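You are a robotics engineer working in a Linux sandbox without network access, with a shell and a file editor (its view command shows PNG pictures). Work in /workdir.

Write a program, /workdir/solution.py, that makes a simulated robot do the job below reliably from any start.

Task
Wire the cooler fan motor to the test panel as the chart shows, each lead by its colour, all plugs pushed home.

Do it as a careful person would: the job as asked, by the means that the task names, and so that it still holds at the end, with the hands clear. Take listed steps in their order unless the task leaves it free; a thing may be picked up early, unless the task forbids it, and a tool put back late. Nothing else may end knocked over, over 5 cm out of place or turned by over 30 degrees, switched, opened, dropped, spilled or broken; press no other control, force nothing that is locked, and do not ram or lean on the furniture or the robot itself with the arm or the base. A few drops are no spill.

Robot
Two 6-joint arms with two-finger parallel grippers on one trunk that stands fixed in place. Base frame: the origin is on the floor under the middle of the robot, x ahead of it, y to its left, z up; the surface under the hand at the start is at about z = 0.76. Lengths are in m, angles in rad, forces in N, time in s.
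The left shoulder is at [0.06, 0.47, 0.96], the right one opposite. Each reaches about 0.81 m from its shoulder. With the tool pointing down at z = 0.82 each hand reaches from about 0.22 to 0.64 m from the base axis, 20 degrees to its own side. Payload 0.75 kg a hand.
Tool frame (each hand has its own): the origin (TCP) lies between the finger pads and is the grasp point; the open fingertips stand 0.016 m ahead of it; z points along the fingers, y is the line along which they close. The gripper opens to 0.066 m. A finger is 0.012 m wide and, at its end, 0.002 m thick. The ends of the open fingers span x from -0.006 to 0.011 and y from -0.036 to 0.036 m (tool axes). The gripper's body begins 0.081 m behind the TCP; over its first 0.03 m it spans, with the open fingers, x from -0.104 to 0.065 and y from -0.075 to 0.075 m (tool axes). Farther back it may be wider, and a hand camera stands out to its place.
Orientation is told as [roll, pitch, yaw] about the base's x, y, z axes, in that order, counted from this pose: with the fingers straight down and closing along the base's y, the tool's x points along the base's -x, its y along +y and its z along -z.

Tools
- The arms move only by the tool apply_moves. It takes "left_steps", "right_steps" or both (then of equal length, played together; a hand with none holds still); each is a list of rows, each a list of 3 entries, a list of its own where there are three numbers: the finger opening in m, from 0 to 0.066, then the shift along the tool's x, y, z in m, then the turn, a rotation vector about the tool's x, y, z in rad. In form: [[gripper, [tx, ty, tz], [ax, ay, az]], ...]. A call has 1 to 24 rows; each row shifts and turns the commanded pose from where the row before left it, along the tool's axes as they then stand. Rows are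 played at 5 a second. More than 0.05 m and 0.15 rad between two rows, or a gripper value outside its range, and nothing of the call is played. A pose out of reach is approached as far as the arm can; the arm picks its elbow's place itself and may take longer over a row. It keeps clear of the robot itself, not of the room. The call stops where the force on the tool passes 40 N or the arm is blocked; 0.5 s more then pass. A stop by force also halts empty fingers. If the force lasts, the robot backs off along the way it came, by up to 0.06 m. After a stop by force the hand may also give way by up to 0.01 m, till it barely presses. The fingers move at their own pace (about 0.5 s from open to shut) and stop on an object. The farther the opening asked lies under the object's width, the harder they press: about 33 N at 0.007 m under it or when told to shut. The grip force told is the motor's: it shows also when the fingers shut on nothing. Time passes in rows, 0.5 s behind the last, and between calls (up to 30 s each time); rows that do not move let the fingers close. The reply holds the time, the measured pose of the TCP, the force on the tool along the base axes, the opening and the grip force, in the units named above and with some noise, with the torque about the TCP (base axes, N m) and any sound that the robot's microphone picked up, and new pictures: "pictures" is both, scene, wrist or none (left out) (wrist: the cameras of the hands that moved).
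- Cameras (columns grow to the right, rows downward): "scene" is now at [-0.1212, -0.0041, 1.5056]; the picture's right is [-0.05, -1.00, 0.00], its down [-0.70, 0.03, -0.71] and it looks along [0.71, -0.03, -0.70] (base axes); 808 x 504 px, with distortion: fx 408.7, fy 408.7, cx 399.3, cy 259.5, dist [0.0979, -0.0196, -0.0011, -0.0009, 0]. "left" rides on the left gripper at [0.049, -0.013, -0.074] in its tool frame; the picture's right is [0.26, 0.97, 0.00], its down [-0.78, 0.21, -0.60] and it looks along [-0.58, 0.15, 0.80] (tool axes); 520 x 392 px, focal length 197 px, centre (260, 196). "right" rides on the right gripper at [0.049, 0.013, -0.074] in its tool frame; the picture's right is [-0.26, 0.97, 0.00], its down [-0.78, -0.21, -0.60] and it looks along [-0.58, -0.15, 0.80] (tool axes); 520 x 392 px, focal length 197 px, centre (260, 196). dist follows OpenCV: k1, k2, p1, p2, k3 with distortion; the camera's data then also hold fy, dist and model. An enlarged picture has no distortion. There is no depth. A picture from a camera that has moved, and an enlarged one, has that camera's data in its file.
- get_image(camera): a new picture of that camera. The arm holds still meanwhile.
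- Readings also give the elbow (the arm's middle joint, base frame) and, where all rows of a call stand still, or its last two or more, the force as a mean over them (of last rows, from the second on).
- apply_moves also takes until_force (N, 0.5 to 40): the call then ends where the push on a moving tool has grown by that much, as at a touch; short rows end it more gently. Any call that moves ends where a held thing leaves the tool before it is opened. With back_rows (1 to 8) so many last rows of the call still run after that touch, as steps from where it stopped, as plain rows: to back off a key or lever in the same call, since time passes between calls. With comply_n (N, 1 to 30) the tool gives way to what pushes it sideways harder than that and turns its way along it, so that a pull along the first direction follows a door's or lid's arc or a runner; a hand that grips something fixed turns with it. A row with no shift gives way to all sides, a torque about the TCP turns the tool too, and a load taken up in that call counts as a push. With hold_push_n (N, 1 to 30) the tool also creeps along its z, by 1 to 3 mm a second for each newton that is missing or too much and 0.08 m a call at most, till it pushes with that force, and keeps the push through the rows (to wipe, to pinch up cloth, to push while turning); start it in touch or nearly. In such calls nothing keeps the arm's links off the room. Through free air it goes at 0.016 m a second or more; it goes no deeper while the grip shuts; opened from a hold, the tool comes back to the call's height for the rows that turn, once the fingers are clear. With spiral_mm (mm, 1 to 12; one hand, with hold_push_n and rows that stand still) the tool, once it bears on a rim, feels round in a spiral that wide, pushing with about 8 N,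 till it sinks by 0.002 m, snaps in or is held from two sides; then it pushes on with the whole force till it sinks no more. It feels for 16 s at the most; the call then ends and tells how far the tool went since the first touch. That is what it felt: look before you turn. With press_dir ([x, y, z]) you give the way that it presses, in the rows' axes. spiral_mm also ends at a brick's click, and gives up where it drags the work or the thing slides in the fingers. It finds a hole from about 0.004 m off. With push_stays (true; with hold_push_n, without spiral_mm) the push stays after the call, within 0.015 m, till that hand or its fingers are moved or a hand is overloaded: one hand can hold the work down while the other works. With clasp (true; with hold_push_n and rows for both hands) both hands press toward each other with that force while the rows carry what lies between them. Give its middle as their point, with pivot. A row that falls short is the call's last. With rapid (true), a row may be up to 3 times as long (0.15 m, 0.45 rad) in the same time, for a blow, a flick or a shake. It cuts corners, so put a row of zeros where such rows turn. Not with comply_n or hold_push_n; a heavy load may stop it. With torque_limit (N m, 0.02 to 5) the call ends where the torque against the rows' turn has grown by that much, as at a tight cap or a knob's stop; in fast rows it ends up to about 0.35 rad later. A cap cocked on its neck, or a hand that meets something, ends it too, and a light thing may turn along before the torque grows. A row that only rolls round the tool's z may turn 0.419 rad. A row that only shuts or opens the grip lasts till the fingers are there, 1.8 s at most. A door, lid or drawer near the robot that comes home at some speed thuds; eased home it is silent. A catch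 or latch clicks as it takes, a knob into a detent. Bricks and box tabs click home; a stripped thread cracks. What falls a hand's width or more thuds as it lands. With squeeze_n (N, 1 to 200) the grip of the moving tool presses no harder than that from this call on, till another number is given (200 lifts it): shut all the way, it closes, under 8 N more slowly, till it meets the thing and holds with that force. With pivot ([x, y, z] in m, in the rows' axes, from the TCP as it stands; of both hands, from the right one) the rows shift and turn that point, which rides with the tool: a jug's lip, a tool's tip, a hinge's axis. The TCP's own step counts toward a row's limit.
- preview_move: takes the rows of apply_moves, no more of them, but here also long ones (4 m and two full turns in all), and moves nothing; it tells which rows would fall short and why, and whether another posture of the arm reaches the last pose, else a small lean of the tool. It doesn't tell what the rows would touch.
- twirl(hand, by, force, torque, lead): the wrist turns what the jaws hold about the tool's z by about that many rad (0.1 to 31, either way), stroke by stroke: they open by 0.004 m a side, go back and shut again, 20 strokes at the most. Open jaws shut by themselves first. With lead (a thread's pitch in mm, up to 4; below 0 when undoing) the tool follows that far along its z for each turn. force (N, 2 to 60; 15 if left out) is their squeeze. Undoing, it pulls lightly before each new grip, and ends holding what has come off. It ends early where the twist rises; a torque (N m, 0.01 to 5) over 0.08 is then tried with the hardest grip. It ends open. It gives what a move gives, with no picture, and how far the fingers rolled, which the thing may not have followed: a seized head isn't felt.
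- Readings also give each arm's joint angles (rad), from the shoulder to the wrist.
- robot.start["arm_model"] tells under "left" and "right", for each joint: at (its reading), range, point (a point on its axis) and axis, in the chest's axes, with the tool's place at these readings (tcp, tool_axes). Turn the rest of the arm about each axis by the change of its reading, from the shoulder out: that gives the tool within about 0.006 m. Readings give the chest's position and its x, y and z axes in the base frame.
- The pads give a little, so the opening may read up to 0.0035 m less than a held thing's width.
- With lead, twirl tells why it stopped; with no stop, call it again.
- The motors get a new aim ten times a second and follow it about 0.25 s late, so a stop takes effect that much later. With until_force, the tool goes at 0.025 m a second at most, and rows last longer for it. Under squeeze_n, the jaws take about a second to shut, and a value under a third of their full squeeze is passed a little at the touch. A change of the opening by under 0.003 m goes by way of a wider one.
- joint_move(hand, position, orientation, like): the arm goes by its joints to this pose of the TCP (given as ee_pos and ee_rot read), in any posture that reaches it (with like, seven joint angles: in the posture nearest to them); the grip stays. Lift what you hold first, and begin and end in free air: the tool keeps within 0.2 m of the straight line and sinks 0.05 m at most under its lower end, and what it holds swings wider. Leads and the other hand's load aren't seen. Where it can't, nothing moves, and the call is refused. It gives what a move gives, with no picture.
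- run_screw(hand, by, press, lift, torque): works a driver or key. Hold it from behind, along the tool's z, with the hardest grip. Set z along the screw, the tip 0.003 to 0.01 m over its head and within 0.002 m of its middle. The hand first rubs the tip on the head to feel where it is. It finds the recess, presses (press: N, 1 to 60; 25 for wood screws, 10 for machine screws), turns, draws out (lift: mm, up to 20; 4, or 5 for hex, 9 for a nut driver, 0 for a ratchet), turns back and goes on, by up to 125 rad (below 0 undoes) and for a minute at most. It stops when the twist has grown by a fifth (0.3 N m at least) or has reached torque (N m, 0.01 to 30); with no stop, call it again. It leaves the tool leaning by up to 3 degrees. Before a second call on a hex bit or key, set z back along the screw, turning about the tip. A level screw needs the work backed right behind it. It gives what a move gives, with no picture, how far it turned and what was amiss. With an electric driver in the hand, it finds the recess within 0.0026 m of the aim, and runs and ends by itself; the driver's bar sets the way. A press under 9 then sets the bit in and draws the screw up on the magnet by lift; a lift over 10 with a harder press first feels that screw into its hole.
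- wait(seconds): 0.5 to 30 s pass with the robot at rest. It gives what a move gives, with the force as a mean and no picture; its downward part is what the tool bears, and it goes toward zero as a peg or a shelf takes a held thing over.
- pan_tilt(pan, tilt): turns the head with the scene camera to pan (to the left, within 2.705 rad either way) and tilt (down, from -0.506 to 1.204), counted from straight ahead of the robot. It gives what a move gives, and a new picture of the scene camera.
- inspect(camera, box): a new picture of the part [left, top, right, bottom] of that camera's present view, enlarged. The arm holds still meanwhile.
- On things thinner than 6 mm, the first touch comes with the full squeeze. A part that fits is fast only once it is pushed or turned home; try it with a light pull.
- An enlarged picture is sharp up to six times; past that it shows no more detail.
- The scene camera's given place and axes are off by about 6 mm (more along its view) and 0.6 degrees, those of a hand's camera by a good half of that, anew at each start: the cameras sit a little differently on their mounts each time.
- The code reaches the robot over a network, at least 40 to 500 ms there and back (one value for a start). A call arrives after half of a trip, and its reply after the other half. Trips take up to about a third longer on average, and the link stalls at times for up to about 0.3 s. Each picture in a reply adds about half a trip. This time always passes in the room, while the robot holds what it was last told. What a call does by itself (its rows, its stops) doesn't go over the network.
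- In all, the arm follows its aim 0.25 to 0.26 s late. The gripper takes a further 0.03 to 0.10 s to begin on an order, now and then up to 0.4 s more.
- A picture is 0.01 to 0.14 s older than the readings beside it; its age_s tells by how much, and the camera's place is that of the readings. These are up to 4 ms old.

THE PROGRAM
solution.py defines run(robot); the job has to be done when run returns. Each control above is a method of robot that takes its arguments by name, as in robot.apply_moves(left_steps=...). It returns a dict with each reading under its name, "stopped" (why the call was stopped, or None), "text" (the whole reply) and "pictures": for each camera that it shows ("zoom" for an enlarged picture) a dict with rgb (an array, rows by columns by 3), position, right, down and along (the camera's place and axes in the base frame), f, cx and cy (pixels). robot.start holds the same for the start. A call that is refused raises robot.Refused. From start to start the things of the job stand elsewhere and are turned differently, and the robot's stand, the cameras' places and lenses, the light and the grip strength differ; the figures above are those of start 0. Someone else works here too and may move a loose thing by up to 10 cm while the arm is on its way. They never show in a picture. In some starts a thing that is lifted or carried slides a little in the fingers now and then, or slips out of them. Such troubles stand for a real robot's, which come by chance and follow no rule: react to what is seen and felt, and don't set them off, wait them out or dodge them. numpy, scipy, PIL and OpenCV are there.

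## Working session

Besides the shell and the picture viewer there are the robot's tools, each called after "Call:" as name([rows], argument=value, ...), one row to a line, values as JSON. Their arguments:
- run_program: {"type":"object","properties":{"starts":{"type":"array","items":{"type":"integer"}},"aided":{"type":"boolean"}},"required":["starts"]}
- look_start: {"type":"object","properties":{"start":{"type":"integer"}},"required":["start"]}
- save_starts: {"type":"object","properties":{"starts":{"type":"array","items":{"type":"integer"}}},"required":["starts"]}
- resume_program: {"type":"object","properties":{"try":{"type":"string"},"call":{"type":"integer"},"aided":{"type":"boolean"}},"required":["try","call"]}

Start 0 reads:
clock: 0.0
left_ee_pos: [0.337, 0.1037, 1.0229]
left_ee_rot: [0.012, 0.01, -0.004]
left_force: [-0.1, -0.8, -0.3]
left_moment: [0.01, -0.02, -0.02]
left_gripper_width: 0.066
left_gripper_force: 0.0
left_joint angles: [0.923, 0.365, 0.0, 1.194, 0.0, 1.599, 0.918]
left_elbow: [0.1572, 0.3374, 1.2216]
right_ee_pos: [0.3072, -0.1749, 1.0907]
right_ee_rot: [-0.012, 0.007, 0.004]
right_force: [0.4, 0.0, 0.2]
right_moment: [-0.01, 0.02, -0.02]
right_gripper_width: 0.0662
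right_gripper_force: 0.0
right_joint angles: [0.874, 0.103, 0.0, 1.34, -0.002, 1.714, 0.869]
right_elbow: [0.1197, -0.4027, 1.2498]
chest position: [-0.0002, 0.0001, 0.9602]
chest axes: [[1.0, 0.0004, 0.0], [-0.0004, 1.0, 0.0], [0.0, 0.0, 1.0]]
head pan, tilt: [-0.047, 0.777]
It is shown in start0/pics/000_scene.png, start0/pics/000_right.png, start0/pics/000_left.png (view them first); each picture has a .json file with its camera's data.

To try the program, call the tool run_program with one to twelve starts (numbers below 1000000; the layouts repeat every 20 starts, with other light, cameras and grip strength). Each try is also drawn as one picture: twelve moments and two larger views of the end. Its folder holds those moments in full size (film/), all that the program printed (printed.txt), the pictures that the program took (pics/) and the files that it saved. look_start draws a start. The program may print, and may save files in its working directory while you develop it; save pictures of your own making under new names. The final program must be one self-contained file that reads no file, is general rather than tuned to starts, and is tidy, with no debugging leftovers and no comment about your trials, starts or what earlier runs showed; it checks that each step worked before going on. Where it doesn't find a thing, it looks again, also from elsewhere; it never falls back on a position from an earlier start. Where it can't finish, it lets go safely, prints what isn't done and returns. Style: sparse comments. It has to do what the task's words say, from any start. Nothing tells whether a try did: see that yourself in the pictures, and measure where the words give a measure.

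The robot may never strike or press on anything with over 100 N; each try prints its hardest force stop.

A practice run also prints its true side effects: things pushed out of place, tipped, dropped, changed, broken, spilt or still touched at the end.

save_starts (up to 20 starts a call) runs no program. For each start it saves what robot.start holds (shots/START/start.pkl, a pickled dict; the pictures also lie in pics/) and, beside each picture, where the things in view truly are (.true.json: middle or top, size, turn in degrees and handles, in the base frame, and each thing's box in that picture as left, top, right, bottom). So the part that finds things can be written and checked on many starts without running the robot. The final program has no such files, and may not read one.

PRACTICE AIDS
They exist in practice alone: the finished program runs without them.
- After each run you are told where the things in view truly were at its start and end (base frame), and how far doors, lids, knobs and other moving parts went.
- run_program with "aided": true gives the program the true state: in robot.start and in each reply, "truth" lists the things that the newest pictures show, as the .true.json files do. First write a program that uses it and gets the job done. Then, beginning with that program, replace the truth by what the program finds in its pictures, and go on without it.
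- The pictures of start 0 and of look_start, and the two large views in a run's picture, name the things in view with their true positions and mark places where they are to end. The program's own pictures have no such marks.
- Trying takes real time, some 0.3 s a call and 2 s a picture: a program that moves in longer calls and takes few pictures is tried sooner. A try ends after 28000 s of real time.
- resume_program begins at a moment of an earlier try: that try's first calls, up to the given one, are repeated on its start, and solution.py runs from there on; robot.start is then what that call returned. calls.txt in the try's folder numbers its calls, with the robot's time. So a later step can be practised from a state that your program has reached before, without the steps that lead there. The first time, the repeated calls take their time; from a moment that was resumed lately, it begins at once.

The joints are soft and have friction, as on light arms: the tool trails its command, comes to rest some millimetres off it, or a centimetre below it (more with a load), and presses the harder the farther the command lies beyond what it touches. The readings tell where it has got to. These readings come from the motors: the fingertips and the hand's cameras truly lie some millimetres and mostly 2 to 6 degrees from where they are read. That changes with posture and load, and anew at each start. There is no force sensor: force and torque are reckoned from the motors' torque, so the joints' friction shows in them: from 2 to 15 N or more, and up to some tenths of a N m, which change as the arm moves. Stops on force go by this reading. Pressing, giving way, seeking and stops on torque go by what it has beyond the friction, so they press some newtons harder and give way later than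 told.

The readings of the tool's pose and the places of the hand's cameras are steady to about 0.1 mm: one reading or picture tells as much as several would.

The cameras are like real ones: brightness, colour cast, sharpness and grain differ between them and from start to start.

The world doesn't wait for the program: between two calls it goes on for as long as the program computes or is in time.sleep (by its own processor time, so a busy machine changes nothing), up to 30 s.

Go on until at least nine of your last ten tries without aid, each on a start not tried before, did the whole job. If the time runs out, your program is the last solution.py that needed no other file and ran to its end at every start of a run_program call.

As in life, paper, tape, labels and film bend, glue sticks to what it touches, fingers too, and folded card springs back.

```bash
cd /workdir; ls -laR . | head -50; cat start0/pics/*.json; nproc; free -g
```

```text
.:
total 16
drwxr-xr-x  4 agent agent 4096 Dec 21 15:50 .
drwxr-xr-x 22 root  root  4096 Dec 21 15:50 ..
drwxr-xr-x  2 agent agent 4096 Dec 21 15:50 pics
drwxr-xr-x  3 agent agent 4096 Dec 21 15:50 start0

./pics:
total 8
drwxr-xr-x 2 agent agent 4096 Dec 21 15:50 .
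drwxr-xr-x 4 agent agent 4096 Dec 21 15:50 ..

./start0:
total 12
drwxr-xr-x 3 agent agent 4096 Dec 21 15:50 .
drwxr-xr-x 4 agent agent 4096 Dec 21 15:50 ..
drwxr-xr-x 2 agent agent 4096 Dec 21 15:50 pics

./start0/pics:
total 1108
drwxr-xr-x 2 agent agent   4096 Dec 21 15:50 .
drwxr-xr-x 3 agent agent   4096 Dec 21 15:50 ..
-rw-r--r-- 1 agent agent    198 Jan  1  1970 000_left.json
-rw-r--r-- 1 agent agent 283121 Jan  1  1970 000_left.png
-rw-r--r-- 1 agent agent    201 Jan  1  1970 000_right.json
-rw-r--r-- 1 agent agent 304755 Jan  1  1970 000_right.png
-rw-r--r-- 1 agent agent    280 Jan  1  1970 000_scene.json
-rw-r--r-- 1 agent agent 517117 Jan  1  1970 000_scene.png
{"position": [0.2894, 0.0908, 1.0964], "right": [-0.2528, 0.9674, 0.0141], "down": [0.7818, 0.1957, 0.5919], "along": [0.5699, 0.1607, -0.8058], "f": 197.4, "cx": 260.0, "cy": 196.0, "age_s": 0.109}{"position": [0.2589, -0.1606, 1.1651], "right": [0.2517, 0.9677, -0.0138], "down": [0.7808, -0.1946, 0.5936], "along": [0.5718, -0.1602, -0.8046], "f": 197.4, "cx": 260.0, "cy": 196.0, "age_s": 0.116}{"position": [-0.1212, -0.0041, 1.5056], "right": [-0.046, -0.9989, 0.0], "down": [-0.7001, 0.0322, -0.7134], "along": [0.7126, -0.0328, -0.7008], "f": 408.7, "cx": 399.3, "cy": 259.5, "fy": 408.7, "dist": [0.0979, -0.0196, -0.0011, -0.0009, 0], "model": "radial", "age_s": 0.117}2
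               total        used        free      shared  buff/cache   available
Mem:               3           0           3           0           0           3
Swap:              0           0           0
```

View /workdir/start0/pics/000_scene.png

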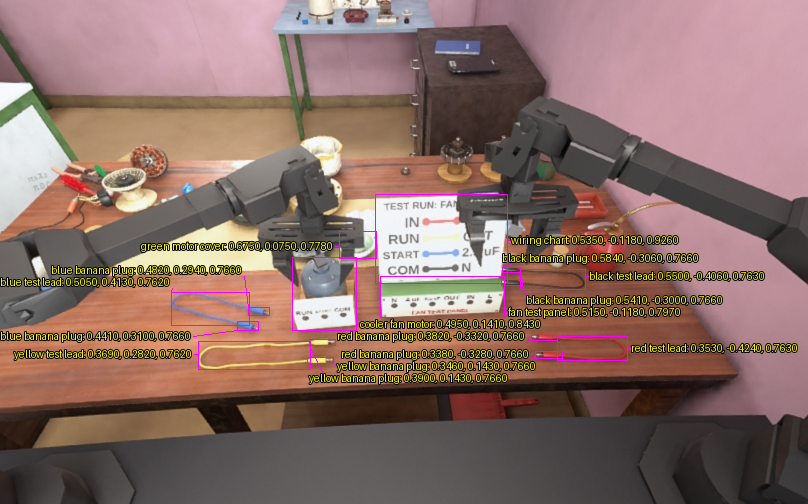

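View /workdir/start0/pics/000_left.png

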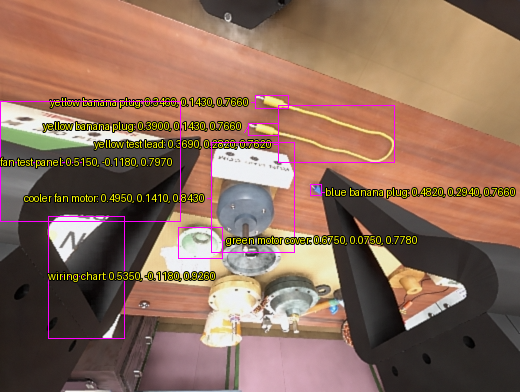

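View /workdir/start0/pics/000_right.png

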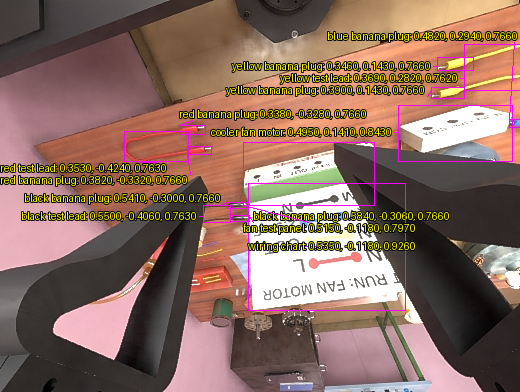

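Call:
save_starts(starts=[0,1,2,3,4,5,6,7,8,9,10,11,12,13,14,15,16,17,18,19])

```text
shots/0: start.pkl, pics/000_scene.true.json, pics/000_right.true.json, pics/000_left.true.json
shots/1: start.pkl, pics/000_scene.true.json, pics/000_right.true.json, pics/000_left.true.json
shots/2: start.pkl, pics/000_scene.true.json, pics/000_right.true.json, pics/000_left.true.json
shots/3: start.pkl, pics/000_scene.true.json, pics/000_right.true.json, pics/000_left.true.json
shots/4: start.pkl, pics/000_scene.true.json, pics/000_right.true.json, pics/000_left.true.json
shots/5: start.pkl, pics/000_scene.true.json, pics/000_right.true.json, pics/000_left.true.json
shots/6: start.pkl, pics/000_scene.true.json, pics/000_right.true.json, pics/000_left.true.json
shots/7: start.pkl, pics/000_scene.true.json, pics/000_right.true.json, pics/000_left.true.json
shots/8: start.pkl, pics/000_scene.true.json, pics/000_right.true.json, pics/000_left.true.json
shots/9: start.pkl, pics/000_scene.true.json, pics/000_right.true.json, pics/000_left.true.json
shots/10: start.pkl, pics/000_scene.true.json, pics/000_right.true.json, pics/000_left.true.json
shots/11: start.pkl, pics/000_scene.true.json, pics/000_right.true.json, pics/000_left.true.json
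shots/12: start.pkl, pics/000_scene.true.json, pics/000_right.true.json, pics/000_left.true.json
shots/13: start.pkl, pics/000_scene.true.json, pics/000_right.true.json, pics/000_left.true.json
shots/14: start.pkl, pics/000_scene.true.json, pics/000_right.true.json, pics/000_left.true.json
shots/15: start.pkl, pics/000_scene.true.json, pics/000_right.true.json, pics/000_left.true.json
shots/16: start.pkl, pics/000_scene.true.json, pics/000_right.true.json, pics/000_left.true.json
shots/17: start.pkl, pics/000_scene.true.json, pics/000_right.true.json, pics/000_left.true.json
shots/18: start.pkl, pics/000_scene.true.json, pics/000_right.true.json, pics/000_left.true.json
shots/19: start.pkl, pics/000_scene.true.json, pics/000_right.true.json, pics/000_left.true.json
```

```bash
cd /workdir; ls -R shots/0; cat shots/0/pics/000_scene.true.json; python3 -c "
import pickle
s=pickle.load(open('shots/0/start.pkl','rb'))
for k,v in s.items():
    if k=='pictures':
        for c,p in v.items(): print(c,{a:(b if a!='rgb' else b.shape) for a,b in p.items()})
    else: print(k,repr(v))
"; python3 -V; pip list 2>/dev/null
```

```text
shots/0:
pics
start.pkl

shots/0/pics:
000_left.json
000_left.png
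000_left.true.json
000_right.json
000_right.png
000_right.true.json
000_scene.json
000_scene.png
000_scene.true.json
{"time_s": 0.0, "things": [{"name": "red test lead", "centre": [0.353, -0.424, 0.763], "corners": [[0.334, -0.479, 0.762], [0.367, -0.481, 0.762], [0.38, -0.355, 0.766], [0.336, -0.352, 0.766]], "top_z": 0.766, "box": [557, 336, 627, 360]}, {"name": "red banana plug", "centre": [0.338, -0.328, 0.766], "size": [0.011, 0.011, 0.052], "yaw": -6.0, "tilt": 90, "foot_top_z": [0.76, 0.771], "box": [535, 351, 562, 358]}, {"name": "red banana plug", "centre": [0.382, -0.332, 0.766], "size": [0.011, 0.011, 0.052], "yaw": -6.0, "tilt": 90, "foot_top_z": [0.76, 0.771], "box": [531, 333, 557, 340]}, {"name": "yellow test lead", "centre": [0.369, 0.282, 0.762], "corners": [[0.351, 0.382, 0.762], [0.346, 0.167, 0.766], [0.39, 0.167, 0.766], [0.388, 0.383, 0.762]], "top_z": 0.766, "box": [198, 341, 310, 369]}, {"name": "yellow banana plug", "centre": [0.346, 0.143, 0.766], "size": [0.011, 0.011, 0.052], "yaw": -1.0, "tilt": 90, "foot_top_z": [0.76, 0.771], "box": [307, 357, 333, 363]}, {"name": "yellow banana plug", "centre": [0.39, 0.143, 0.766], "size": [0.011, 0.011, 0.052], "yaw": -1.0, "tilt": 90, "foot_top_z": [0.76, 0.771], "box": [309, 339, 335, 345]}, {"name": "blue test lead", "centre": [0.505, 0.413, 0.762], "corners": [[0.45, 0.332, 0.766], [0.491, 0.316, 0.766], [0.547, 0.481, 0.762], [0.514, 0.494, 0.762]], "top_z": 0.766, "box": [171, 292, 249, 325]}, {"name": "blue banana plug", "centre": [0.441, 0.31, 0.766], "size": [0.011, 0.011, 0.052], "yaw": -22.0, "tilt": 90, "foot_top_z": [0.76, 0.771], "box": [237, 321, 258, 330]}, {"name": "blue banana plug", "centre": [0.482, 0.294, 0.766], "size": [0.011, 0.011, 0.052], "yaw": -22.0, "tilt": 90, "foot_top_z":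 [0.76, 0.771], "box": [248, 307, 269, 315]}, {"name": "black test lead", "centre": [0.55, -0.406, 0.763], "corners": [[0.527, -0.469, 0.762], [0.559, -0.469, 0.762], [0.581, -0.33, 0.766], [0.538, -0.324, 0.766]], "top_z": 0.766, "box": [520, 269, 585, 289]}, {"name": "black banana plug", "centre": [0.541, -0.3, 0.766], "size": [0.011, 0.011, 0.052], "yaw": -8.0, "tilt": 90, "foot_top_z": [0.76, 0.771], "box": [501, 279, 522, 285]}, {"name": "black banana plug", "centre": [0.584, -0.306, 0.766], "size": [0.011, 0.011, 0.052], "yaw": -8.0, "tilt": 90, "foot_top_z": [0.76, 0.771], "box": [502, 267, 520, 272]}, {"name": "cooler fan motor", "centre": [0.495, 0.141, 0.843], "size": [0.128, 0.13, 0.165], "yaw": -86.0, "tilt": 0, "foot_top_z": [0.76, 0.925], "box": [292, 257, 356, 330]}, {"name": "wiring chart", "centre": [0.535, -0.118, 0.926], "size": [0.27, 0.084, 0.185], "yaw": -89.0, "tilt": 0, "foot_top_z": [0.834, 1.019], "box": [375, 194, 507, 283]}, {"name": "fan test panel", "centre": [0.515, -0.118, 0.797], "size": [0.27, 0.125, 0.074], "yaw": -89.0, "tilt": 0, "foot_top_z": [0.76, 0.834], "box": [380, 276, 504, 317]}, {"name": "green motor cover", "centre": [0.675, 0.075, 0.778], "size": [0.09, 0.086, 0.031], "yaw": 90.0, "tilt": 0, "foot_top_z": [0.763, 0.794], "box": [339, 231, 376, 258]}]}stopped None
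text 'clock: 0.0\nleft_ee_pos: [0.337, 0.1037, 1.0229]\nleft_ee_rot: [0.012, 0.01, -0.004]\nleft_force: [-0.1, -0.8, -0.3]\nleft_moment: [0.01, -0.02, -0.02]\nleft_gripper_width: 0.066\nleft_gripper_force: 0.0\nleft_joint angles: [0.923, 0.365, 0.0, 1.194, 0.0, 1.599, 0.918]\nleft_elbow: [0.1572, 0.3374, 1.2216]\nright_ee_pos: [0.3072, -0.1749, 1.0907]\nright_ee_rot: [-0.012, 0.007, 0.004]\nright_force: [0.4, 0.0, 0.2]\nright_moment: [-0.01, 0.02, -0.02]\nright_gripper_width: 0.0662\nright_gripper_force: 0.0\nright_joint angles: [0.874, 0.103, 0.0, 1.34, -0.002, 1.714, 0.869]\nright_elbow: [0.1197, -0.4027, 1.2498]\nchest position: [-0.0002, 0.0001, 0.9602]\nchest axes: [[1.0, 0.0004, 0.0], [-0.0004, 1.0, 0.0], [0.0, 0.0, 1.0]]\nhead pan, tilt: [-0.047, 0.777]'
clock 0.0
left_ee_pos [0.337, 0.1037, 1.0229]
left_ee_rot [0.012, 0.01, -0.004]
left_force [-0.1, -0.8, -0.3]
left_moment [0.01, -0.02, -0.02]
left_gripper_width 0.066
left_gripper_force 0.0
left_joint angles [0.923, 0.365, 0.0, 1.194, 0.0, 1.599, 0.918]
left_elbow [0.1572, 0.3374, 1.2216]
right_ee_pos [0.3072, -0.1749, 1.0907]
right_ee_rot [-0.012, 0.007, 0.004]
right_force [0.4, 0.0, 0.2]
right_moment [-0.01, 0.02, -0.02]
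right_gripper_width 0.0662
right_gripper_force 0.0
right_joint angles [0.874, 0.103, 0.0, 1.34, -0.002, 1.714, 0.869]
right_elbow [0.1197, -0.4027, 1.2498]
chest position [-0.0002, 0.0001, 0.9602]
chest axes [[1.0, 0.0004, 0.0], [-0.0004, 1.0, 0.0], [0.0, 0.0, 1.0]]
head pan, tilt [-0.047, 0.777]
scene {'position': array([-0.1212, -0.0041,  1.5056]), 'right': array([-0.046 , -0.9989,  0.    ]), 'down': array([-0.7001,  0.0322, -0.7134]), 'along': array([ 0.7126, -0.0328, -0.7008]), 'f': 408.7, 'cx': 399.3, 'cy': 259.5, 'fy': 408.7, 'dist': array([ 0.0979, -0.0196, -0.0011, -0.0009,  0.    ]), 'model': 'radial', 'age_s': 0.117, 'rgb': (504, 808, 3)}
right {'position': array([ 0.2589, -0.1606,  1.1651]), 'right': array([ 0.2517,  0.9677, -0.0138]), 'down': array([ 0.7808, -0.1946,  0.5936]), 'along': array([ 0.5718, -0.1602, -0.8046]), 'f': 197.4, 'cx': 260.0, 'cy': 196.0, 'age_s': 0.116, 'rgb': (392, 520, 3)}
left {'position': array([0.2894, 0.0908, 1.0964]), 'right': array([-0.2528,  0.9674,  0.0141]), 'down': array([0.7818, 0.1957, 0.5919]), 'along': array([ 0.5699,  0.1607, -0.8058]), 'f': 197.4, 'cx': 260.0, 'cy': 196.0, 'age_s': 0.109, 'rgb': (392, 520, 3)}
arm_model {'left': {'at': [0.92328, 0.3646, 0.00017, 1.19415, 0.0007, 1.59907, 0.91857], 'range': [[-3.05433, 3.05433], [-1.81514, 1.22173], [0.0, 0.0], [0.03491, 3.10669], [-3.05433, 3.05433], [-1.8326, 2.19911], [-3.05433, 3.05433]], 'point': [[0.06, 0.47, -0.048], [0.06, 0.47, 0.0], [0.06, 0.47, 0.0], [0.1581, 0.3403, 0.259], [0.2787, 0.1808, 0.2614], [0.339, 0.101, 0.2626], [0.3379, 0.1023, 0.1579]], 'axis': [[0.0, 0.0, -1.0], [0.7976, 0.6032, 0.0], [0.0, 0.0, 0.0], [0.7976, 0.6032, 0.0], [-0.6031, 0.7976, -0.012], [0.7976, 0.6032, -0.0007], [0.0104, -0.0126, 0.9999]], 'slides': [False, False, False, False, False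, False, False], 'tcp': [0.337, 0.1035, 0.0629], 'tool_axes': [[-0.9999, 0.0039, 0.0096], [0.004, 0.9999, 0.0126], [-0.0096, 0.0126, -0.9999]]}, 'right': {'at': [0.87458, 0.10367, 0.0, 1.33971, -0.00122, 1.71322, 0.86987], 'range': [[-3.05433, 3.05433], [-1.81514, 1.22173], [0.0, 0.0], [0.03491, 3.10669], [-3.05433, 3.05433], [-1.8326, 2.19911], [-3.05433, 3.05433]], 'point': [[0.06, -0.47, -0.048], [0.06, -0.47, 0.0], [0.06, -0.47, 0.0], [0.1179, -0.4008, 0.2922], [0.2451, -0.2485, 0.3177], [0.3087, -0.1724, 0.3304], [0.3078, -0.1737, 0.2257]], 'axis': [[0.0, 0.0, 1.0], [-0.7673, 0.6413, 0.0], [0.0, 0.0, 0.0], [-0.7673, 0.6413, 0.0], [0.6361, 0.761, 0.1272], [-0.7672, 0.6415, -0.0013], [-0.0085, -0.0122, -0.9999]], 'slides': [False, False, False, False, False, False, False], 'tcp': [0.3071, -0.1749, 0.1307], 'tool_axes': [[-1.0, -0.0037, 0.0077], [-0.0038, 0.9999, -0.0121], [-0.0077, -0.0122, -0.9999]]}}
Python 3.13.15
```

```bash
cd /workdir; python3 -c "
import numpy,scipy,cv2,PIL;print(numpy.__version__,scipy.__version__,cv2.__version__,PIL.__version__)"; python3 -c "import torch" ; python3 -c "import sklearn"; python3 -c "import matplotlib"; which gcc g++ cc; fc-list | head
cat > tools_view.py <<'E'
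import pickle,numpy as np,cv2,json
for g in range(5):
    ims=[]
    for i in range(4*g,4*g+4):
        s=pickle.load(open(f'shots/{i}/start.pkl','rb'))
        im=s['pictures']['scene']['rgb'][:,:,::-1].copy()
        cv2.putText(im,str(i),(10,30),0,1,(0,255,0),2)
        ims.append(im)
    cv2.imwrite(f'pics/m{g}.png',np.vstack([np.hstack(ims[:2]),np.hstack(ims[2:])]))
for i in range(20):
    t=json.load(open(f'shots/{i}/pics/000_scene.true.json'))['things']
    s=pickle.load(open(f'shots/{i}/start.pkl','rb'))
    print('---',i,s['left_ee_pos'],s['right_ee_pos'],s['chest position'],s['head pan, tilt'],s['pictures']['scene']['position'])
    for a in t:
        print('   ',a['name'],a['centre'],a.get('size',''),a.get('yaw',''))
E
python3 tools_view.py
```

```text
2.3.5 1.16.1 4.12.0 12.3.0
--- 0 [0.337, 0.1037, 1.0229] [0.3072, -0.1749, 1.0907] [-0.0002, 0.0001, 0.9602] [-0.047, 0.777] [-0.1212 -0.0041  1.5056]
    red test lead [0.353, -0.424, 0.763]  
    red banana plug [0.338, -0.328, 0.766] [0.011, 0.011, 0.052] -6.0
    red banana plug [0.382, -0.332, 0.766] [0.011, 0.011, 0.052] -6.0
    yellow test lead [0.369, 0.282, 0.762]  
    yellow banana plug [0.346, 0.143, 0.766] [0.011, 0.011, 0.052] -1.0
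    yellow banana plug [0.39, 0.143, 0.766] [0.011, 0.011, 0.052] -1.0
    blue test lead [0.505, 0.413, 0.762]  
    blue banana plug [0.441, 0.31, 0.766] [0.011, 0.011, 0.052] -22.0
    blue banana plug [0.482, 0.294, 0.766] [0.011, 0.011, 0.052] -22.0
    black test lead [0.55, -0.406, 0.763]  
    black banana plug [0.541, -0.3, 0.766] [0.011, 0.011, 0.052] -8.0
    black banana plug [0.584, -0.306, 0.766] [0.011, 0.011, 0.052] -8.0
    cooler fan motor [0.495, 0.141, 0.843] [0.128, 0.13, 0.165] -86.0
    wiring chart [0.535, -0.118, 0.926] [0.27, 0.084, 0.185] -89.0
    fan test panel [0.515, -0.118, 0.797] [0.27, 0.125, 0.074] -89.0
    green motor cover [0.675, 0.075, 0.778] [0.09, 0.086, 0.031] 90.0
--- 1 [0.3503, 0.0366, 0.9994] [0.2842, -0.2107, 1.1257] [-0.0, 0.0, 0.96] [-0.009, 0.827] [-1.2380e-01 -8.0000e-04  1.5014e+00]
    red test lead [0.325, -0.433, 0.763]  
    red banana plug [0.281, -0.346, 0.766] [0.011, 0.011, 0.052] 12.0
    red banana plug [0.324, -0.336, 0.766] [0.011, 0.011, 0.052] 12.0
    yellow test lead [0.333, 0.343, 0.762]  
    yellow banana plug [0.296, 0.206, 0.766] [0.011, 0.011, 0.052] -7.0
    yellow banana plug [0.34, 0.201, 0.766] [0.011, 0.011, 0.052] -7.0
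    blue test lead [0.454, 0.316, 0.762]  
    blue banana plug [0.439, 0.195, 0.766] [0.011, 0.011, 0.052] 2.0
    blue banana plug [0.483, 0.197, 0.766] [0.011, 0.011, 0.052] 2.0
    black test lead [0.45, -0.462, 0.763]  
    black banana plug [0.425, -0.358, 0.766] [0.011, 0.011, 0.052] 1.0
    black banana plug [0.469, -0.357, 0.766] [0.011, 0.011, 0.052] 1.0
    cooler fan motor [0.385, 0.053, 0.843] [0.128, 0.13, 0.165] -88.0
    wiring chart [0.466, -0.174, 0.926] [0.27, 0.084, 0.185] -96.0
    fan test panel [0.446, -0.173, 0.797] [0.27, 0.125, 0.074] -96.0
    green motor cover [0.625, 0.025, 0.778] [0.09, 0.086, 0.031] 90.0
--- 2 [0.313, 0.1648, 1.0446] [0.273, -0.0938, 1.0792] [-0.0, -0.0, 0.9601] [0.19, 1.061] [-0.1396  0.0129  1.4835]
    red test lead [0.25, -0.328, 0.763]  
    red banana plug [0.247, -0.231, 0.766] [0.011, 0.011, 0.052] -13.0
    red banana plug [0.29, -0.24, 0.766] [0.011, 0.011, 0.052] -13.0
    yellow test lead [0.249, 0.434, 0.762]  
    yellow banana plug [0.243, 0.293, 0.766] [0.011, 0.011, 0.052] 6.0
    yellow banana plug [0.286, 0.298, 0.766] [0.011, 0.011, 0.052] 6.0
    blue test lead [0.401, 0.42, 0.762]  
    blue banana plug [0.411, 0.299, 0.766] [0.011, 0.011, 0.052] 14.0
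    blue banana plug [0.453, 0.31, 0.766] [0.011, 0.011, 0.052] 14.0
    black test lead [0.453, -0.386, 0.763]  
    black banana plug [0.387, -0.303, 0.766] [0.011, 0.011, 0.052] 26.0
    black banana plug [0.426, -0.284, 0.766] [0.011, 0.011, 0.052] 26.0
    wiring chart [0.41, -0.084, 0.926] [0.27, 0.084, 0.185] -90.0
    cooler fan motor [0.376, 0.146, 0.843] [0.128, 0.13, 0.165] -88.0
    fan test panel [0.391, -0.084, 0.797] [0.27, 0.125, 0.074] -90.0
    green motor cover [0.575, 0.125, 0.778] [0.09, 0.086, 0.031] 90.0
--- 3 [0.3124, 0.1649, 1.0459] [0.3301, -0.123, 1.0009] [0.0, -0.0002, 0.96] [0.211, 1.107] [-0.1431  0.0137  1.4806]
    red test lead [0.197, -0.325, 0.762]  
    red banana plug [0.238, -0.237, 0.766] [0.011, 0.011, 0.052] -42.0
    red banana plug [0.272, -0.264, 0.766] [0.011, 0.011, 0.052] -39.0
    yellow test lead [0.283, 0.377, 0.762]  
    yellow banana plug [0.283, 0.239, 0.766] [0.011, 0.011, 0.052] 2.0
    yellow banana plug [0.327, 0.241, 0.766] [0.011, 0.011, 0.052] 9.0
    blue test lead [0.334, 0.434, 0.762]  
    blue banana plug [0.319, 0.313, 0.766] [0.011, 0.011, 0.052] 42.0
    blue banana plug [0.363, 0.316, 0.766] [0.011, 0.011, 0.052] 3.0
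    black test lead [0.35, -0.357, 0.763]  
    black banana plug [0.371, -0.252, 0.766] [0.011, 0.011, 0.052] -24.0
    black banana plug [0.411, -0.27, 0.766] [0.011, 0.011, 0.052] -24.0
    wiring chart [0.41, -0.042, 0.926] [0.27, 0.084, 0.185] -100.0
    fan test panel [0.39, -0.038, 0.797] [0.27, 0.125, 0.074] -100.0
    cooler fan motor [0.428, 0.194, 0.843] [0.128, 0.13, 0.165] -87.0
    green motor cover [0.575, 0.125, 0.778] [0.09, 0.086, 0.031] 90.0
--- 4 [0.3376, 0.1004, 0.9993] [0.3093, -0.1705, 1.078] [0.0001, 0.0001, 0.9599] [-0.168, 1.049] [-0.1385 -0.0117  1.4843]
    red test lead [0.422, -0.425, 0.763]  
    red banana plug [0.396, -0.332, 0.766] [0.011, 0.011, 0.052] 1.0
    red banana plug [0.44, -0.33, 0.766] [0.011, 0.011, 0.052] 1.0
    yellow test lead [0.501, 0.351, 0.762]  
    yellow banana plug [0.415, 0.238, 0.766] [0.011, 0.011, 0.052] -28.0
    yellow banana plug [0.453, 0.217, 0.766] [0.011, 0.011, 0.052] -29.0
    blue test lead [0.384, 0.242, 0.765]  
    blue banana plug [0.406, 0.123, 0.766] [0.011, 0.011, 0.052] 21.0
    blue banana plug [0.446, 0.141, 0.766] [0.011, 0.011, 0.052] 21.0
    black test lead [0.608, -0.461, 0.763]  
    black banana plug [0.559, -0.369, 0.766] [0.011, 0.011, 0.052] 21.0
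    black banana plug [0.6, -0.353, 0.766] [0.011, 0.011, 0.052] 21.0
    cooler fan motor [0.569, 0.1, 0.843] [0.128, 0.13, 0.165] -94.0
    wiring chart [0.574, -0.14, 0.926] [0.27, 0.084, 0.185] -96.0
    fan test panel [0.554, -0.138, 0.797] [0.27, 0.125, 0.074] -96.0
--- 5 [0.3793, 0.174, 1.0007] [0.3371, -0.1013, 1.0235] [0.0002, 0.0, 0.96] [-0.028, 0.714] [-0.1183 -0.0026  1.5112]
    red test lead [0.354, -0.327, 0.763]  
    red banana plug [0.348, -0.23, 0.766] [0.011, 0.011, 0.052] -11.0
    red banana plug [0.392, -0.238, 0.766] [0.011, 0.011, 0.052] -11.0
    yellow test lead [0.463, 0.398, 0.766]  
    yellow banana plug [0.362, 0.301, 0.766] [0.011, 0.011, 0.052] -36.0
    yellow banana plug [0.397, 0.275, 0.766] [0.011, 0.011, 0.052] -37.0
    blue test lead [0.401, 0.462, 0.762]  
    blue banana plug [0.451, 0.352, 0.766] [0.011, 0.011, 0.052] 35.0
    blue banana plug [0.487, 0.377, 0.766] [0.011, 0.011, 0.052] 32.0
    black test lead [0.418, -0.41, 0.763]  
    black banana plug [0.447, -0.308, 0.766] [0.011, 0.011, 0.052] -29.0
    black banana plug [0.486, -0.328, 0.766] [0.011, 0.011, 0.052] -29.0
    wiring chart [0.525, -0.044, 0.926] [0.27, 0.084, 0.185] -80.0
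    cooler fan motor [0.512, 0.187, 0.843] [0.128, 0.13, 0.165] -83.0
    fan test panel [0.505, -0.048, 0.797] [0.27, 0.125, 0.074] -80.0
    green motor cover [0.675, 0.125, 0.778] [0.09, 0.086, 0.031] 90.0
--- 6 [0.3118, 0.1675, 1.0605] [0.3262, -0.1336, 1.0006] [0.0001, 0.0001, 0.9601] [0.021, 1.051] [-1.3780e-01  1.3000e-03  1.4842e+00]
    red test lead [0.331, -0.378, 0.763]  
    red banana plug [0.307, -0.284, 0.766] [0.011, 0.011, 0.052] -1.0
    red banana plug [0.351, -0.283, 0.766] [0.011, 0.011, 0.052] -1.0
    yellow test lead [0.411, 0.431, 0.762]  
    yellow banana plug [0.313, 0.33, 0.766] [0.011, 0.011, 0.052] -36.0
    yellow banana plug [0.348, 0.304, 0.766] [0.011, 0.011, 0.052] -31.0
    blue test lead [0.478, 0.459, 0.764]  
    blue banana plug [0.459, 0.34, 0.766] [0.011, 0.011, 0.052] -6.0
    blue banana plug [0.494, 0.339, 0.766] [0.011, 0.011, 0.052] 1.0
    black test lead [0.497, -0.343, 0.763]  
    black banana plug [0.471, -0.24, 0.766] [0.011, 0.011, 0.052] 1.0
    black banana plug [0.515, -0.238, 0.766] [0.011, 0.011, 0.052] 1.0
    wiring chart [0.483, -0.034, 0.926] [0.27, 0.084, 0.185] -86.0
    fan test panel [0.463, -0.036, 0.797] [0.27, 0.125, 0.074] -86.0
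    cooler fan motor [0.465, 0.185, 0.843] [0.128, 0.13, 0.165] -90.0
    binding thread reel [0.555, -0.38, 0.785] [0.034, 0.034, 0.05] 90.0
--- 7 [0.3276, 0.1316, 1.0007] [0.3397, -0.0947, 1.0311] [-0.0001, 0.0, 0.96] [-0.112, 0.684] [-0.1174 -0.0099  1.5139]
    red test lead [0.385, -0.371, 0.763]  
    red banana plug [0.366, -0.276, 0.766] [0.011, 0.011, 0.052] -4.0
    red banana plug [0.41, -0.277, 0.766] [0.011, 0.011, 0.052] -4.0
    yellow test lead [0.417, 0.366, 0.762]  
    yellow banana plug [0.354, 0.239, 0.766] [0.011, 0.011, 0.052] -19.0
    yellow banana plug [0.396, 0.226, 0.766] [0.011, 0.011, 0.052] -19.0
    blue test lead [0.537, 0.437, 0.762]  
    blue banana plug [0.473, 0.333, 0.766] [0.011, 0.011, 0.052] -22.0
    blue banana plug [0.514, 0.317, 0.766] [0.011, 0.011, 0.052] -22.0
    black test lead [0.562, -0.366, 0.763]  
    black banana plug [0.578, -0.261, 0.766] [0.011, 0.011, 0.052] -22.0
    black banana plug [0.619, -0.276, 0.766] [0.011, 0.011, 0.052] -22.0
    wiring chart [0.503, -0.039, 0.926] [0.27, 0.084, 0.185] -78.0
    cooler fan motor [0.502, 0.198, 0.843] [0.128, 0.13, 0.165] -98.0
    fan test panel [0.484, -0.043, 0.797] [0.27, 0.125, 0.074] -78.0
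    green motor cover [0.675, 0.125, 0.778] [0.09, 0.086, 0.031] 90.0
--- 8 [0.3395, 0.096, 1.0006] [0.3755, -0.1806, 1.0009] [-0.0001, 0.0, 0.9601] [0.068, 0.873] [-0.1264  0.0054  1.4976]
    red test lead [0.4, -0.41, 0.763]  
    red banana plug [0.335, -0.338, 0.766] [0.011, 0.011, 0.052] 28.0
    red banana plug [0.373, -0.316, 0.766] [0.011, 0.011, 0.052] 28.0
    yellow test lead [0.397, 0.283, 0.762]  
    yellow banana plug [0.349, 0.15, 0.766] [0.011, 0.011, 0.052] -12.0
    yellow banana plug [0.392, 0.142, 0.766] [0.011, 0.011, 0.052] -12.0
    blue test lead [0.459, 0.415, 0.762]  
    blue banana plug [0.462, 0.294, 0.766] [0.011, 0.011, 0.052] 11.0
    blue banana plug [0.505, 0.303, 0.766] [0.011, 0.011, 0.052] 11.0
    black test lead [0.619, -0.447, 0.763]  
    black banana plug [0.546, -0.369, 0.766] [0.011, 0.011, 0.052] 29.0
    black banana plug [0.584, -0.347, 0.766] [0.011, 0.011, 0.052] 29.0
    wiring chart [0.553, -0.096, 0.926] [0.27, 0.084, 0.185] -89.0
    fan test panel [0.534, -0.096, 0.797] [0.27, 0.125, 0.074] -89.0
    cooler fan motor [0.525, 0.148, 0.843] [0.128, 0.13, 0.165] -95.0
    binding thread reel [0.605, -0.43, 0.785] [0.034, 0.034, 0.05] 90.0
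--- 9 [0.348, 0.0546, 0.999] [0.2904, -0.202, 1.1217] [0.0002, -0.0001, 0.9601] [-0.052, 1.121] [-0.1429 -0.0034  1.4796]
    red test lead [0.298, -0.473, 0.763]  
    red banana plug [0.25, -0.389, 0.766] [0.011, 0.011, 0.052] 15.0
    red banana plug [0.292, -0.376, 0.766] [0.011, 0.011, 0.052] 15.0
    yellow test lead [0.295, 0.193, 0.762]  
    yellow banana plug [0.258, 0.057, 0.766] [0.011, 0.011, 0.052] -7.0
    yellow banana plug [0.302, 0.052, 0.766] [0.011, 0.011, 0.052] -7.0
    blue test lead [0.42, 0.378, 0.762]  
    blue banana plug [0.389, 0.261, 0.766] [0.011, 0.011, 0.052] -6.0
    blue banana plug [0.432, 0.257, 0.766] [0.011, 0.011, 0.052] -6.0
    black test lead [0.389, -0.45, 0.763]  
    black banana plug [0.415, -0.347, 0.766] [0.011, 0.011, 0.052] -27.0
    black banana plug [0.455, -0.367, 0.766] [0.011, 0.011, 0.052] -27.0
    cooler fan motor [0.406, 0.088, 0.843] [0.128, 0.13, 0.165] -102.0
    wiring chart [0.41, -0.147, 0.926] [0.27, 0.084, 0.185] -85.0
    fan test panel [0.39, -0.148, 0.797] [0.27, 0.125, 0.074] -85.0
    green motor cover [0.575, 0.025, 0.778] [0.09, 0.086, 0.031] 90.0
--- 10 [0.3292, 0.1275, 1.0009] [0.3134, -0.1622, 1.0445] [0.0003, 0.0001, 0.9601] [-0.148, 1.117] [-0.1433 -0.0095  1.4797]
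    red test lead [0.319, -0.45, 0.763]  
    red banana plug [0.285, -0.358, 0.766] [0.011, 0.011, 0.052] 6.0
    red banana plug [0.328, -0.353, 0.766] [0.011, 0.011, 0.052] 6.0
    yellow test lead [0.292, 0.259, 0.762]  
    yellow banana plug [0.223, 0.136, 0.766] [0.011, 0.011, 0.052] -21.0
    yellow banana plug [0.265, 0.12, 0.766] [0.011, 0.011, 0.052] -21.0
    blue test lead [0.471, 0.415, 0.762]  
    blue banana plug [0.403, 0.32, 0.766] [0.011, 0.011, 0.052] -35.0
    blue banana plug [0.439, 0.295, 0.766] [0.011, 0.011, 0.052] -35.0
    black test lead [0.456, -0.461, 0.763]  
    black banana plug [0.458, -0.357, 0.766] [0.011, 0.011, 0.052] -9.0
    black banana plug [0.501, -0.363, 0.766] [0.011, 0.011, 0.052] -8.0
    wiring chart [0.426, -0.11, 0.926] [0.27, 0.084, 0.185] -86.0
    cooler fan motor [0.401, 0.117, 0.843] [0.128, 0.13, 0.165] -95.0
    fan test panel [0.407, -0.112, 0.797] [0.27, 0.125, 0.074] -86.0
    green motor cover [0.575, 0.075, 0.778] [0.09, 0.086, 0.031] 90.0
--- 11 [0.3367, 0.104, 1.0002] [0.3164, -0.1568, 1.0631] [0.0001, 0.0002, 0.96] [0.154, 0.789] [-0.1227  0.013   1.5045]
    red test lead [0.333, -0.4, 0.763]  
    red banana plug [0.279, -0.319, 0.766] [0.011, 0.011, 0.052] 19.0
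    red banana plug [0.32, -0.304, 0.766] [0.011, 0.011, 0.052] 19.0
    yellow test lead [0.298, 0.283, 0.762]  
    yellow banana plug [0.273, 0.144, 0.766] [0.011, 0.011, 0.052] -2.0
    yellow banana plug [0.317, 0.143, 0.766] [0.011, 0.011, 0.052] -2.0
    blue test lead [0.451, 0.412, 0.762]  
    blue banana plug [0.387, 0.308, 0.766] [0.011, 0.011, 0.052] -22.0
    blue banana plug [0.428, 0.292, 0.766] [0.011, 0.011, 0.052] -22.0
    black test lead [0.556, -0.427, 0.763]  
    black banana plug [0.487, -0.347, 0.766] [0.011, 0.011, 0.052] 27.0
    black banana plug [0.525, -0.326, 0.766] [0.011, 0.011, 0.052] 27.0
    cooler fan motor [0.442, 0.109, 0.843] [0.128, 0.13, 0.165] -86.0
    wiring chart [0.497, -0.129, 0.926] [0.27, 0.084, 0.185] -89.0
    fan test panel [0.478, -0.13, 0.797] [0.27, 0.125, 0.074] -89.0
    green motor cover [0.625, 0.075, 0.778] [0.09, 0.086, 0.031] 90.0
--- 12 [0.3219, 0.1449, 1.0638] [0.3328, -0.1156, 1.0004] [0.0001, -0.0001, 0.9598] [0.093, 0.906] [-0.1285  0.0072  1.495 ]
    red test lead [0.364, -0.352, 0.763]  
    red banana plug [0.32, -0.265, 0.766] [0.011, 0.011, 0.052] 12.0
    red banana plug [0.363, -0.255, 0.766] [0.011, 0.011, 0.052] 12.0
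    yellow test lead [0.341, 0.46, 0.762]  
    yellow banana plug [0.376, 0.323, 0.766] [0.011, 0.011, 0.052] 23.0
    yellow banana plug [0.416, 0.34, 0.766] [0.011, 0.011, 0.052] 23.0
    blue test lead [0.53, 0.47, 0.762]  
    blue banana plug [0.497, 0.353, 0.766] [0.011, 0.011, 0.052] -6.0
    blue banana plug [0.541, 0.349, 0.766] [0.011, 0.011, 0.052] -6.0
    black test lead [0.493, -0.353, 0.763]  
    black banana plug [0.527, -0.253, 0.766] [0.011, 0.011, 0.052] -32.0
    black banana plug [0.565, -0.275, 0.766] [0.011, 0.011, 0.052] -32.0
    wiring chart [0.532, -0.057, 0.926] [0.27, 0.084, 0.185] -95.0
    fan test panel [0.513, -0.055, 0.797] [0.27, 0.125, 0.074] -95.0
    cooler fan motor [0.508, 0.198, 0.843] [0.128, 0.13, 0.165] -89.0
    binding thread reel [0.605, -0.38, 0.785] [0.034, 0.034, 0.05] 90.0
--- 13 [0.3534, 0.2233, 1.0792] [0.2796, -0.0697, 1.0689] [0.0001, 0.0, 0.96] [0.148, 0.913] [-0.1282  0.0117  1.4928]
    red test lead [0.274, -0.39, 0.763]  
    red banana plug [0.269, -0.293, 0.766] [0.011, 0.011, 0.052] -12.0
    red banana plug [0.312, -0.3, 0.766] [0.011, 0.011, 0.052] -12.0
    yellow test lead [0.305, 0.463, 0.762]  
    yellow banana plug [0.258, 0.33, 0.766] [0.011, 0.011, 0.052] -11.0
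    yellow banana plug [0.301, 0.322, 0.766] [0.011, 0.011, 0.052] -11.0
    blue test lead [0.429, 0.456, 0.762]  
    blue banana plug [0.407, 0.337, 0.766] [0.011, 0.011, 0.052] -1.0
    blue banana plug [0.451, 0.336, 0.766] [0.011, 0.011, 0.052] -1.0
    black test lead [0.373, -0.346, 0.763]  
    black banana plug [0.364, -0.24, 0.766] [0.011, 0.011, 0.052] -8.0
    black banana plug [0.407, -0.245, 0.766] [0.011, 0.011, 0.052] -8.0
    wiring chart [0.426, -0.037, 0.926] [0.27, 0.084, 0.185] -86.0
    cooler fan motor [0.4, 0.204, 0.843] [0.128, 0.13, 0.165] -84.0
    fan test panel [0.406, -0.038, 0.797] [0.27, 0.125, 0.074] -86.0
    green motor cover [0.575, 0.125, 0.778] [0.09, 0.086, 0.031] 90.0
--- 14 [0.3401, 0.0946, 1.0409] [0.351, -0.2262, 1.0611] [0.0001, -0.0002, 0.9601] [-0.021, 1.011] [-0.1349 -0.0015  1.4871]
    red test lead [0.286, -0.412, 0.763]  
    red banana plug [0.244, -0.324, 0.766] [0.011, 0.011, 0.052] 11.0
    red banana plug [0.287, -0.315, 0.766] [0.011, 0.011, 0.052] 11.0
    yellow test lead [0.242, 0.371, 0.762]  
    yellow banana plug [0.226, 0.23, 0.766] [0.011, 0.011, 0.052] 1.0
    yellow banana plug [0.27, 0.232, 0.766] [0.011, 0.011, 0.052] 1.0
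    blue test lead [0.42, 0.415, 0.762]  
    blue banana plug [0.356, 0.312, 0.766] [0.011, 0.011, 0.052] -23.0
    blue banana plug [0.397, 0.295, 0.766] [0.011, 0.011, 0.052] -23.0
    black test lead [0.416, -0.397, 0.763]  
    black banana plug [0.376, -0.298, 0.766] [0.011, 0.011, 0.052] 8.0
    black banana plug [0.42, -0.29, 0.766] [0.011, 0.011, 0.052] 9.0
    wiring chart [0.427, -0.101, 0.926] [0.27, 0.084, 0.185] -90.0
    cooler fan motor [0.389, 0.135, 0.843] [0.128, 0.13, 0.165] -87.0
    fan test panel [0.407, -0.101, 0.797] [0.27, 0.125, 0.074] -90.0
    green motor cover [0.575, 0.075, 0.778] [0.09, 0.086, 0.031] 90.0
--- 15 [0.3302, 0.1246, 1.001] [0.3383, -0.0952, 0.9998] [-0.0002, -0.0, 0.96] [0.051, 1.012] [-0.1351  0.0036  1.4869]
    red test lead [0.268, -0.363, 0.763]  
    red banana plug [0.302, -0.272, 0.766] [0.011, 0.011, 0.052] -35.0
    red banana plug [0.338, -0.296, 0.766] [0.011, 0.011, 0.052] -35.0
    yellow test lead [0.415, 0.452, 0.762]  
    yellow banana plug [0.328, 0.34, 0.766] [0.011, 0.011, 0.052] -30.0
    yellow banana plug [0.366, 0.319, 0.766] [0.011, 0.011, 0.052] -29.0
    blue test lead [0.511, 0.46, 0.764]  
    blue banana plug [0.462, 0.352, 0.766] [0.011, 0.011, 0.052] 150.0
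    blue banana plug [0.504, 0.344, 0.766] [0.011, 0.011, 0.052] -92.0
    black test lead [0.502, -0.403, 0.763]  
    black banana plug [0.498, -0.297, 0.766] [0.011, 0.011, 0.052] -11.0
    black banana plug [0.541, -0.305, 0.766] [0.011, 0.011, 0.052] -11.0
    wiring chart [0.457, -0.043, 0.926] [0.27, 0.084, 0.185] -96.0
    fan test panel [0.437, -0.041, 0.797] [0.27, 0.125, 0.074] -96.0
    cooler fan motor [0.458, 0.204, 0.843] [0.128, 0.13, 0.165] -95.0
    green motor cover [0.625, 0.125, 0.778] [0.09, 0.086, 0.031] 90.0
--- 16 [0.3463, 0.0633, 0.9997] [0.3444, -0.2364, 1.0949] [0.0001, -0.0001, 0.9601] [-0.173, 1.176] [-0.148  -0.0104  1.4761]
    red test lead [0.301, -0.483, 0.763]  
    red banana plug [0.269, -0.391, 0.766] [0.011, 0.011, 0.052] 5.0
    red banana plug [0.312, -0.386, 0.766] [0.011, 0.011, 0.052] 5.0
    yellow test lead [0.212, 0.294, 0.762]  
    yellow banana plug [0.267, 0.163, 0.766] [0.011, 0.011, 0.052] -148.0
    yellow banana plug [0.305, 0.187, 0.766] [0.011, 0.011, 0.052] -137.0
    blue test lead [0.465, 0.359, 0.762]  
    blue banana plug [0.413, 0.249, 0.766] [0.011, 0.011, 0.052] -16.0
    blue banana plug [0.455, 0.238, 0.766] [0.011, 0.011, 0.052] -16.0
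    black test lead [0.457, -0.469, 0.763]  
    black banana plug [0.402, -0.38, 0.766] [0.011, 0.011, 0.052] 23.0
    black banana plug [0.442, -0.363, 0.766] [0.011, 0.011, 0.052] 23.0
    cooler fan motor [0.4, 0.069, 0.843] [0.128, 0.13, 0.165] -94.0
    wiring chart [0.426, -0.159, 0.926] [0.27, 0.084, 0.185] -86.0
    fan test panel [0.407, -0.161, 0.797] [0.27, 0.125, 0.074] -86.0
    green motor cover [0.575, 0.025, 0.778] [0.09, 0.086, 0.031] 90.0
--- 17 [0.3295, 0.1261, 1.0004] [0.2727, -0.0943, 1.0803] [0.0, -0.0002, 0.96] [-0.117, 1.056] [-0.1386 -0.008   1.4839]
    red test lead [0.324, -0.373, 0.763]  
    red banana plug [0.336, -0.276, 0.766] [0.011, 0.011, 0.052] -22.0
    red banana plug [0.377, -0.292, 0.766] [0.011, 0.011, 0.052] -22.0
    yellow test lead [0.321, 0.364, 0.762]  
    yellow banana plug [0.278, 0.229, 0.766] [0.011, 0.011, 0.052] -10.0
    yellow banana plug [0.322, 0.222, 0.766] [0.011, 0.011, 0.052] -10.0
    blue test lead [0.506, 0.48, 0.762]  
    blue banana plug [0.465, 0.366, 0.766] [0.011, 0.011, 0.052] -10.0
    blue banana plug [0.509, 0.359, 0.766] [0.011, 0.011, 0.052] -10.0
    black test lead [0.498, -0.391, 0.763]  
    black banana plug [0.433, -0.311, 0.766] [0.011, 0.011, 0.052] 34.0
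    black banana plug [0.469, -0.286, 0.766] [0.011, 0.011, 0.052] 35.0
    cooler fan motor [0.467, 0.201, 0.843] [0.128, 0.13, 0.165] -95.0
    wiring chart [0.503, -0.048, 0.926] [0.27, 0.084, 0.185] -89.0
    fan test panel [0.483, -0.048, 0.797] [0.27, 0.125, 0.074] -89.0
    green motor cover [0.625, 0.125, 0.778] [0.09, 0.086, 0.031] 90.0
--- 18 [0.3279, 0.1309, 1.0006] [0.3236, -0.1405, 1.0502] [0.0001, -0.0001, 0.96] [0.051, 0.813] [-0.123   0.0043  1.5026]
    red test lead [0.326, -0.393, 0.763]  
    red banana plug [0.293, -0.302, 0.766] [0.011, 0.011, 0.052] 5.0
    red banana plug [0.337, -0.297, 0.766] [0.011, 0.011, 0.052] 5.0
    yellow test lead [0.283, 0.378, 0.762]  
    yellow banana plug [0.265, 0.238, 0.766] [0.011, 0.011, 0.052] 1.0
    yellow banana plug [0.309, 0.239, 0.766] [0.011, 0.011, 0.052] 1.0
    blue test lead [0.455, 0.385, 0.762]  
    blue banana plug [0.408, 0.273, 0.766] [0.011, 0.011, 0.052] -13.0
    blue banana plug [0.451, 0.264, 0.766] [0.011, 0.011, 0.052] -13.0
    black test lead [0.429, -0.448, 0.763]  
    black banana plug [0.438, -0.342, 0.766] [0.011, 0.011, 0.052] -18.0
    black banana plug [0.48, -0.355, 0.766] [0.011, 0.011, 0.052] -18.0
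    wiring chart [0.473, -0.094, 0.926] [0.27, 0.084, 0.185] -98.0
    cooler fan motor [0.458, 0.153, 0.843] [0.128, 0.13, 0.165] -89.0
    fan test panel [0.454, -0.091, 0.797] [0.27, 0.125, 0.074] -98.0
    green motor cover [0.625, 0.075, 0.778] [0.09, 0.086, 0.031] 90.0
--- 19 [0.3289, 0.13, 1.058] [0.3174, -0.1538, 1.058] [-0.0002, -0.0, 0.9599] [0.058, 0.869] [-0.1262  0.0046  1.498 ]
    red test lead [0.344, -0.341, 0.763]  
    red banana plug [0.295, -0.257, 0.766] [0.011, 0.011, 0.052] 16.0
    red banana plug [0.337, -0.244, 0.766] [0.011, 0.011, 0.052] 16.0
    yellow test lead [0.332, 0.362, 0.762]  
    yellow banana plug [0.318, 0.223, 0.766] [0.011, 0.011, 0.052] -2.0
    yellow banana plug [0.362, 0.223, 0.766] [0.011, 0.011, 0.052] -1.0
    blue test lead [0.434, 0.435, 0.762]  
    blue banana plug [0.367, 0.334, 0.766] [0.011, 0.011, 0.052] -23.0
    blue banana plug [0.407, 0.316, 0.766] [0.011, 0.011, 0.052] -24.0
    black test lead [0.448, -0.373, 0.763]  
    black banana plug [0.46, -0.267, 0.766] [0.011, 0.011, 0.052] -19.0
    black banana plug [0.502, -0.281, 0.766] [0.011, 0.011, 0.052] -19.0
    wiring chart [0.458, -0.086, 0.926] [0.27, 0.084, 0.185] -93.0
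    cooler fan motor [0.459, 0.148, 0.843] [0.128, 0.13, 0.165] -86.0
    fan test panel [0.438, -0.085, 0.797] [0.27, 0.125, 0.074] -93.0
    green motor cover [0.625, 0.125, 0.778] [0.09, 0.086, 0.031] 90.0Traceback (most recent call last):
  File "<string>", line 1, in <module>
    import torch
ModuleNotFoundError: No module named 'torch'
Traceback (most recent call last):
  File "<string>", line 1, in <module>
    import sklearn
ModuleNotFoundError: No module named 'sklearn'
Traceback (most recent call last):
  File "<string>", line 1, in <module>
    import matplotlib
ModuleNotFoundError: No module named 'matplotlib'
which: no gcc in (/usr/local/sbin:/usr/local/bin:/usr/sbin:/usr/bin:/sbin:/bin)
which: no g++ in (/usr/local/sbin:/usr/local/bin:/usr/sbin:/usr/bin:/sbin:/bin)
which: no cc in (/usr/local/sbin:/usr/local/bin:/usr/sbin:/usr/bin:/sbin:/bin)
bash: fc-list: command not found
```

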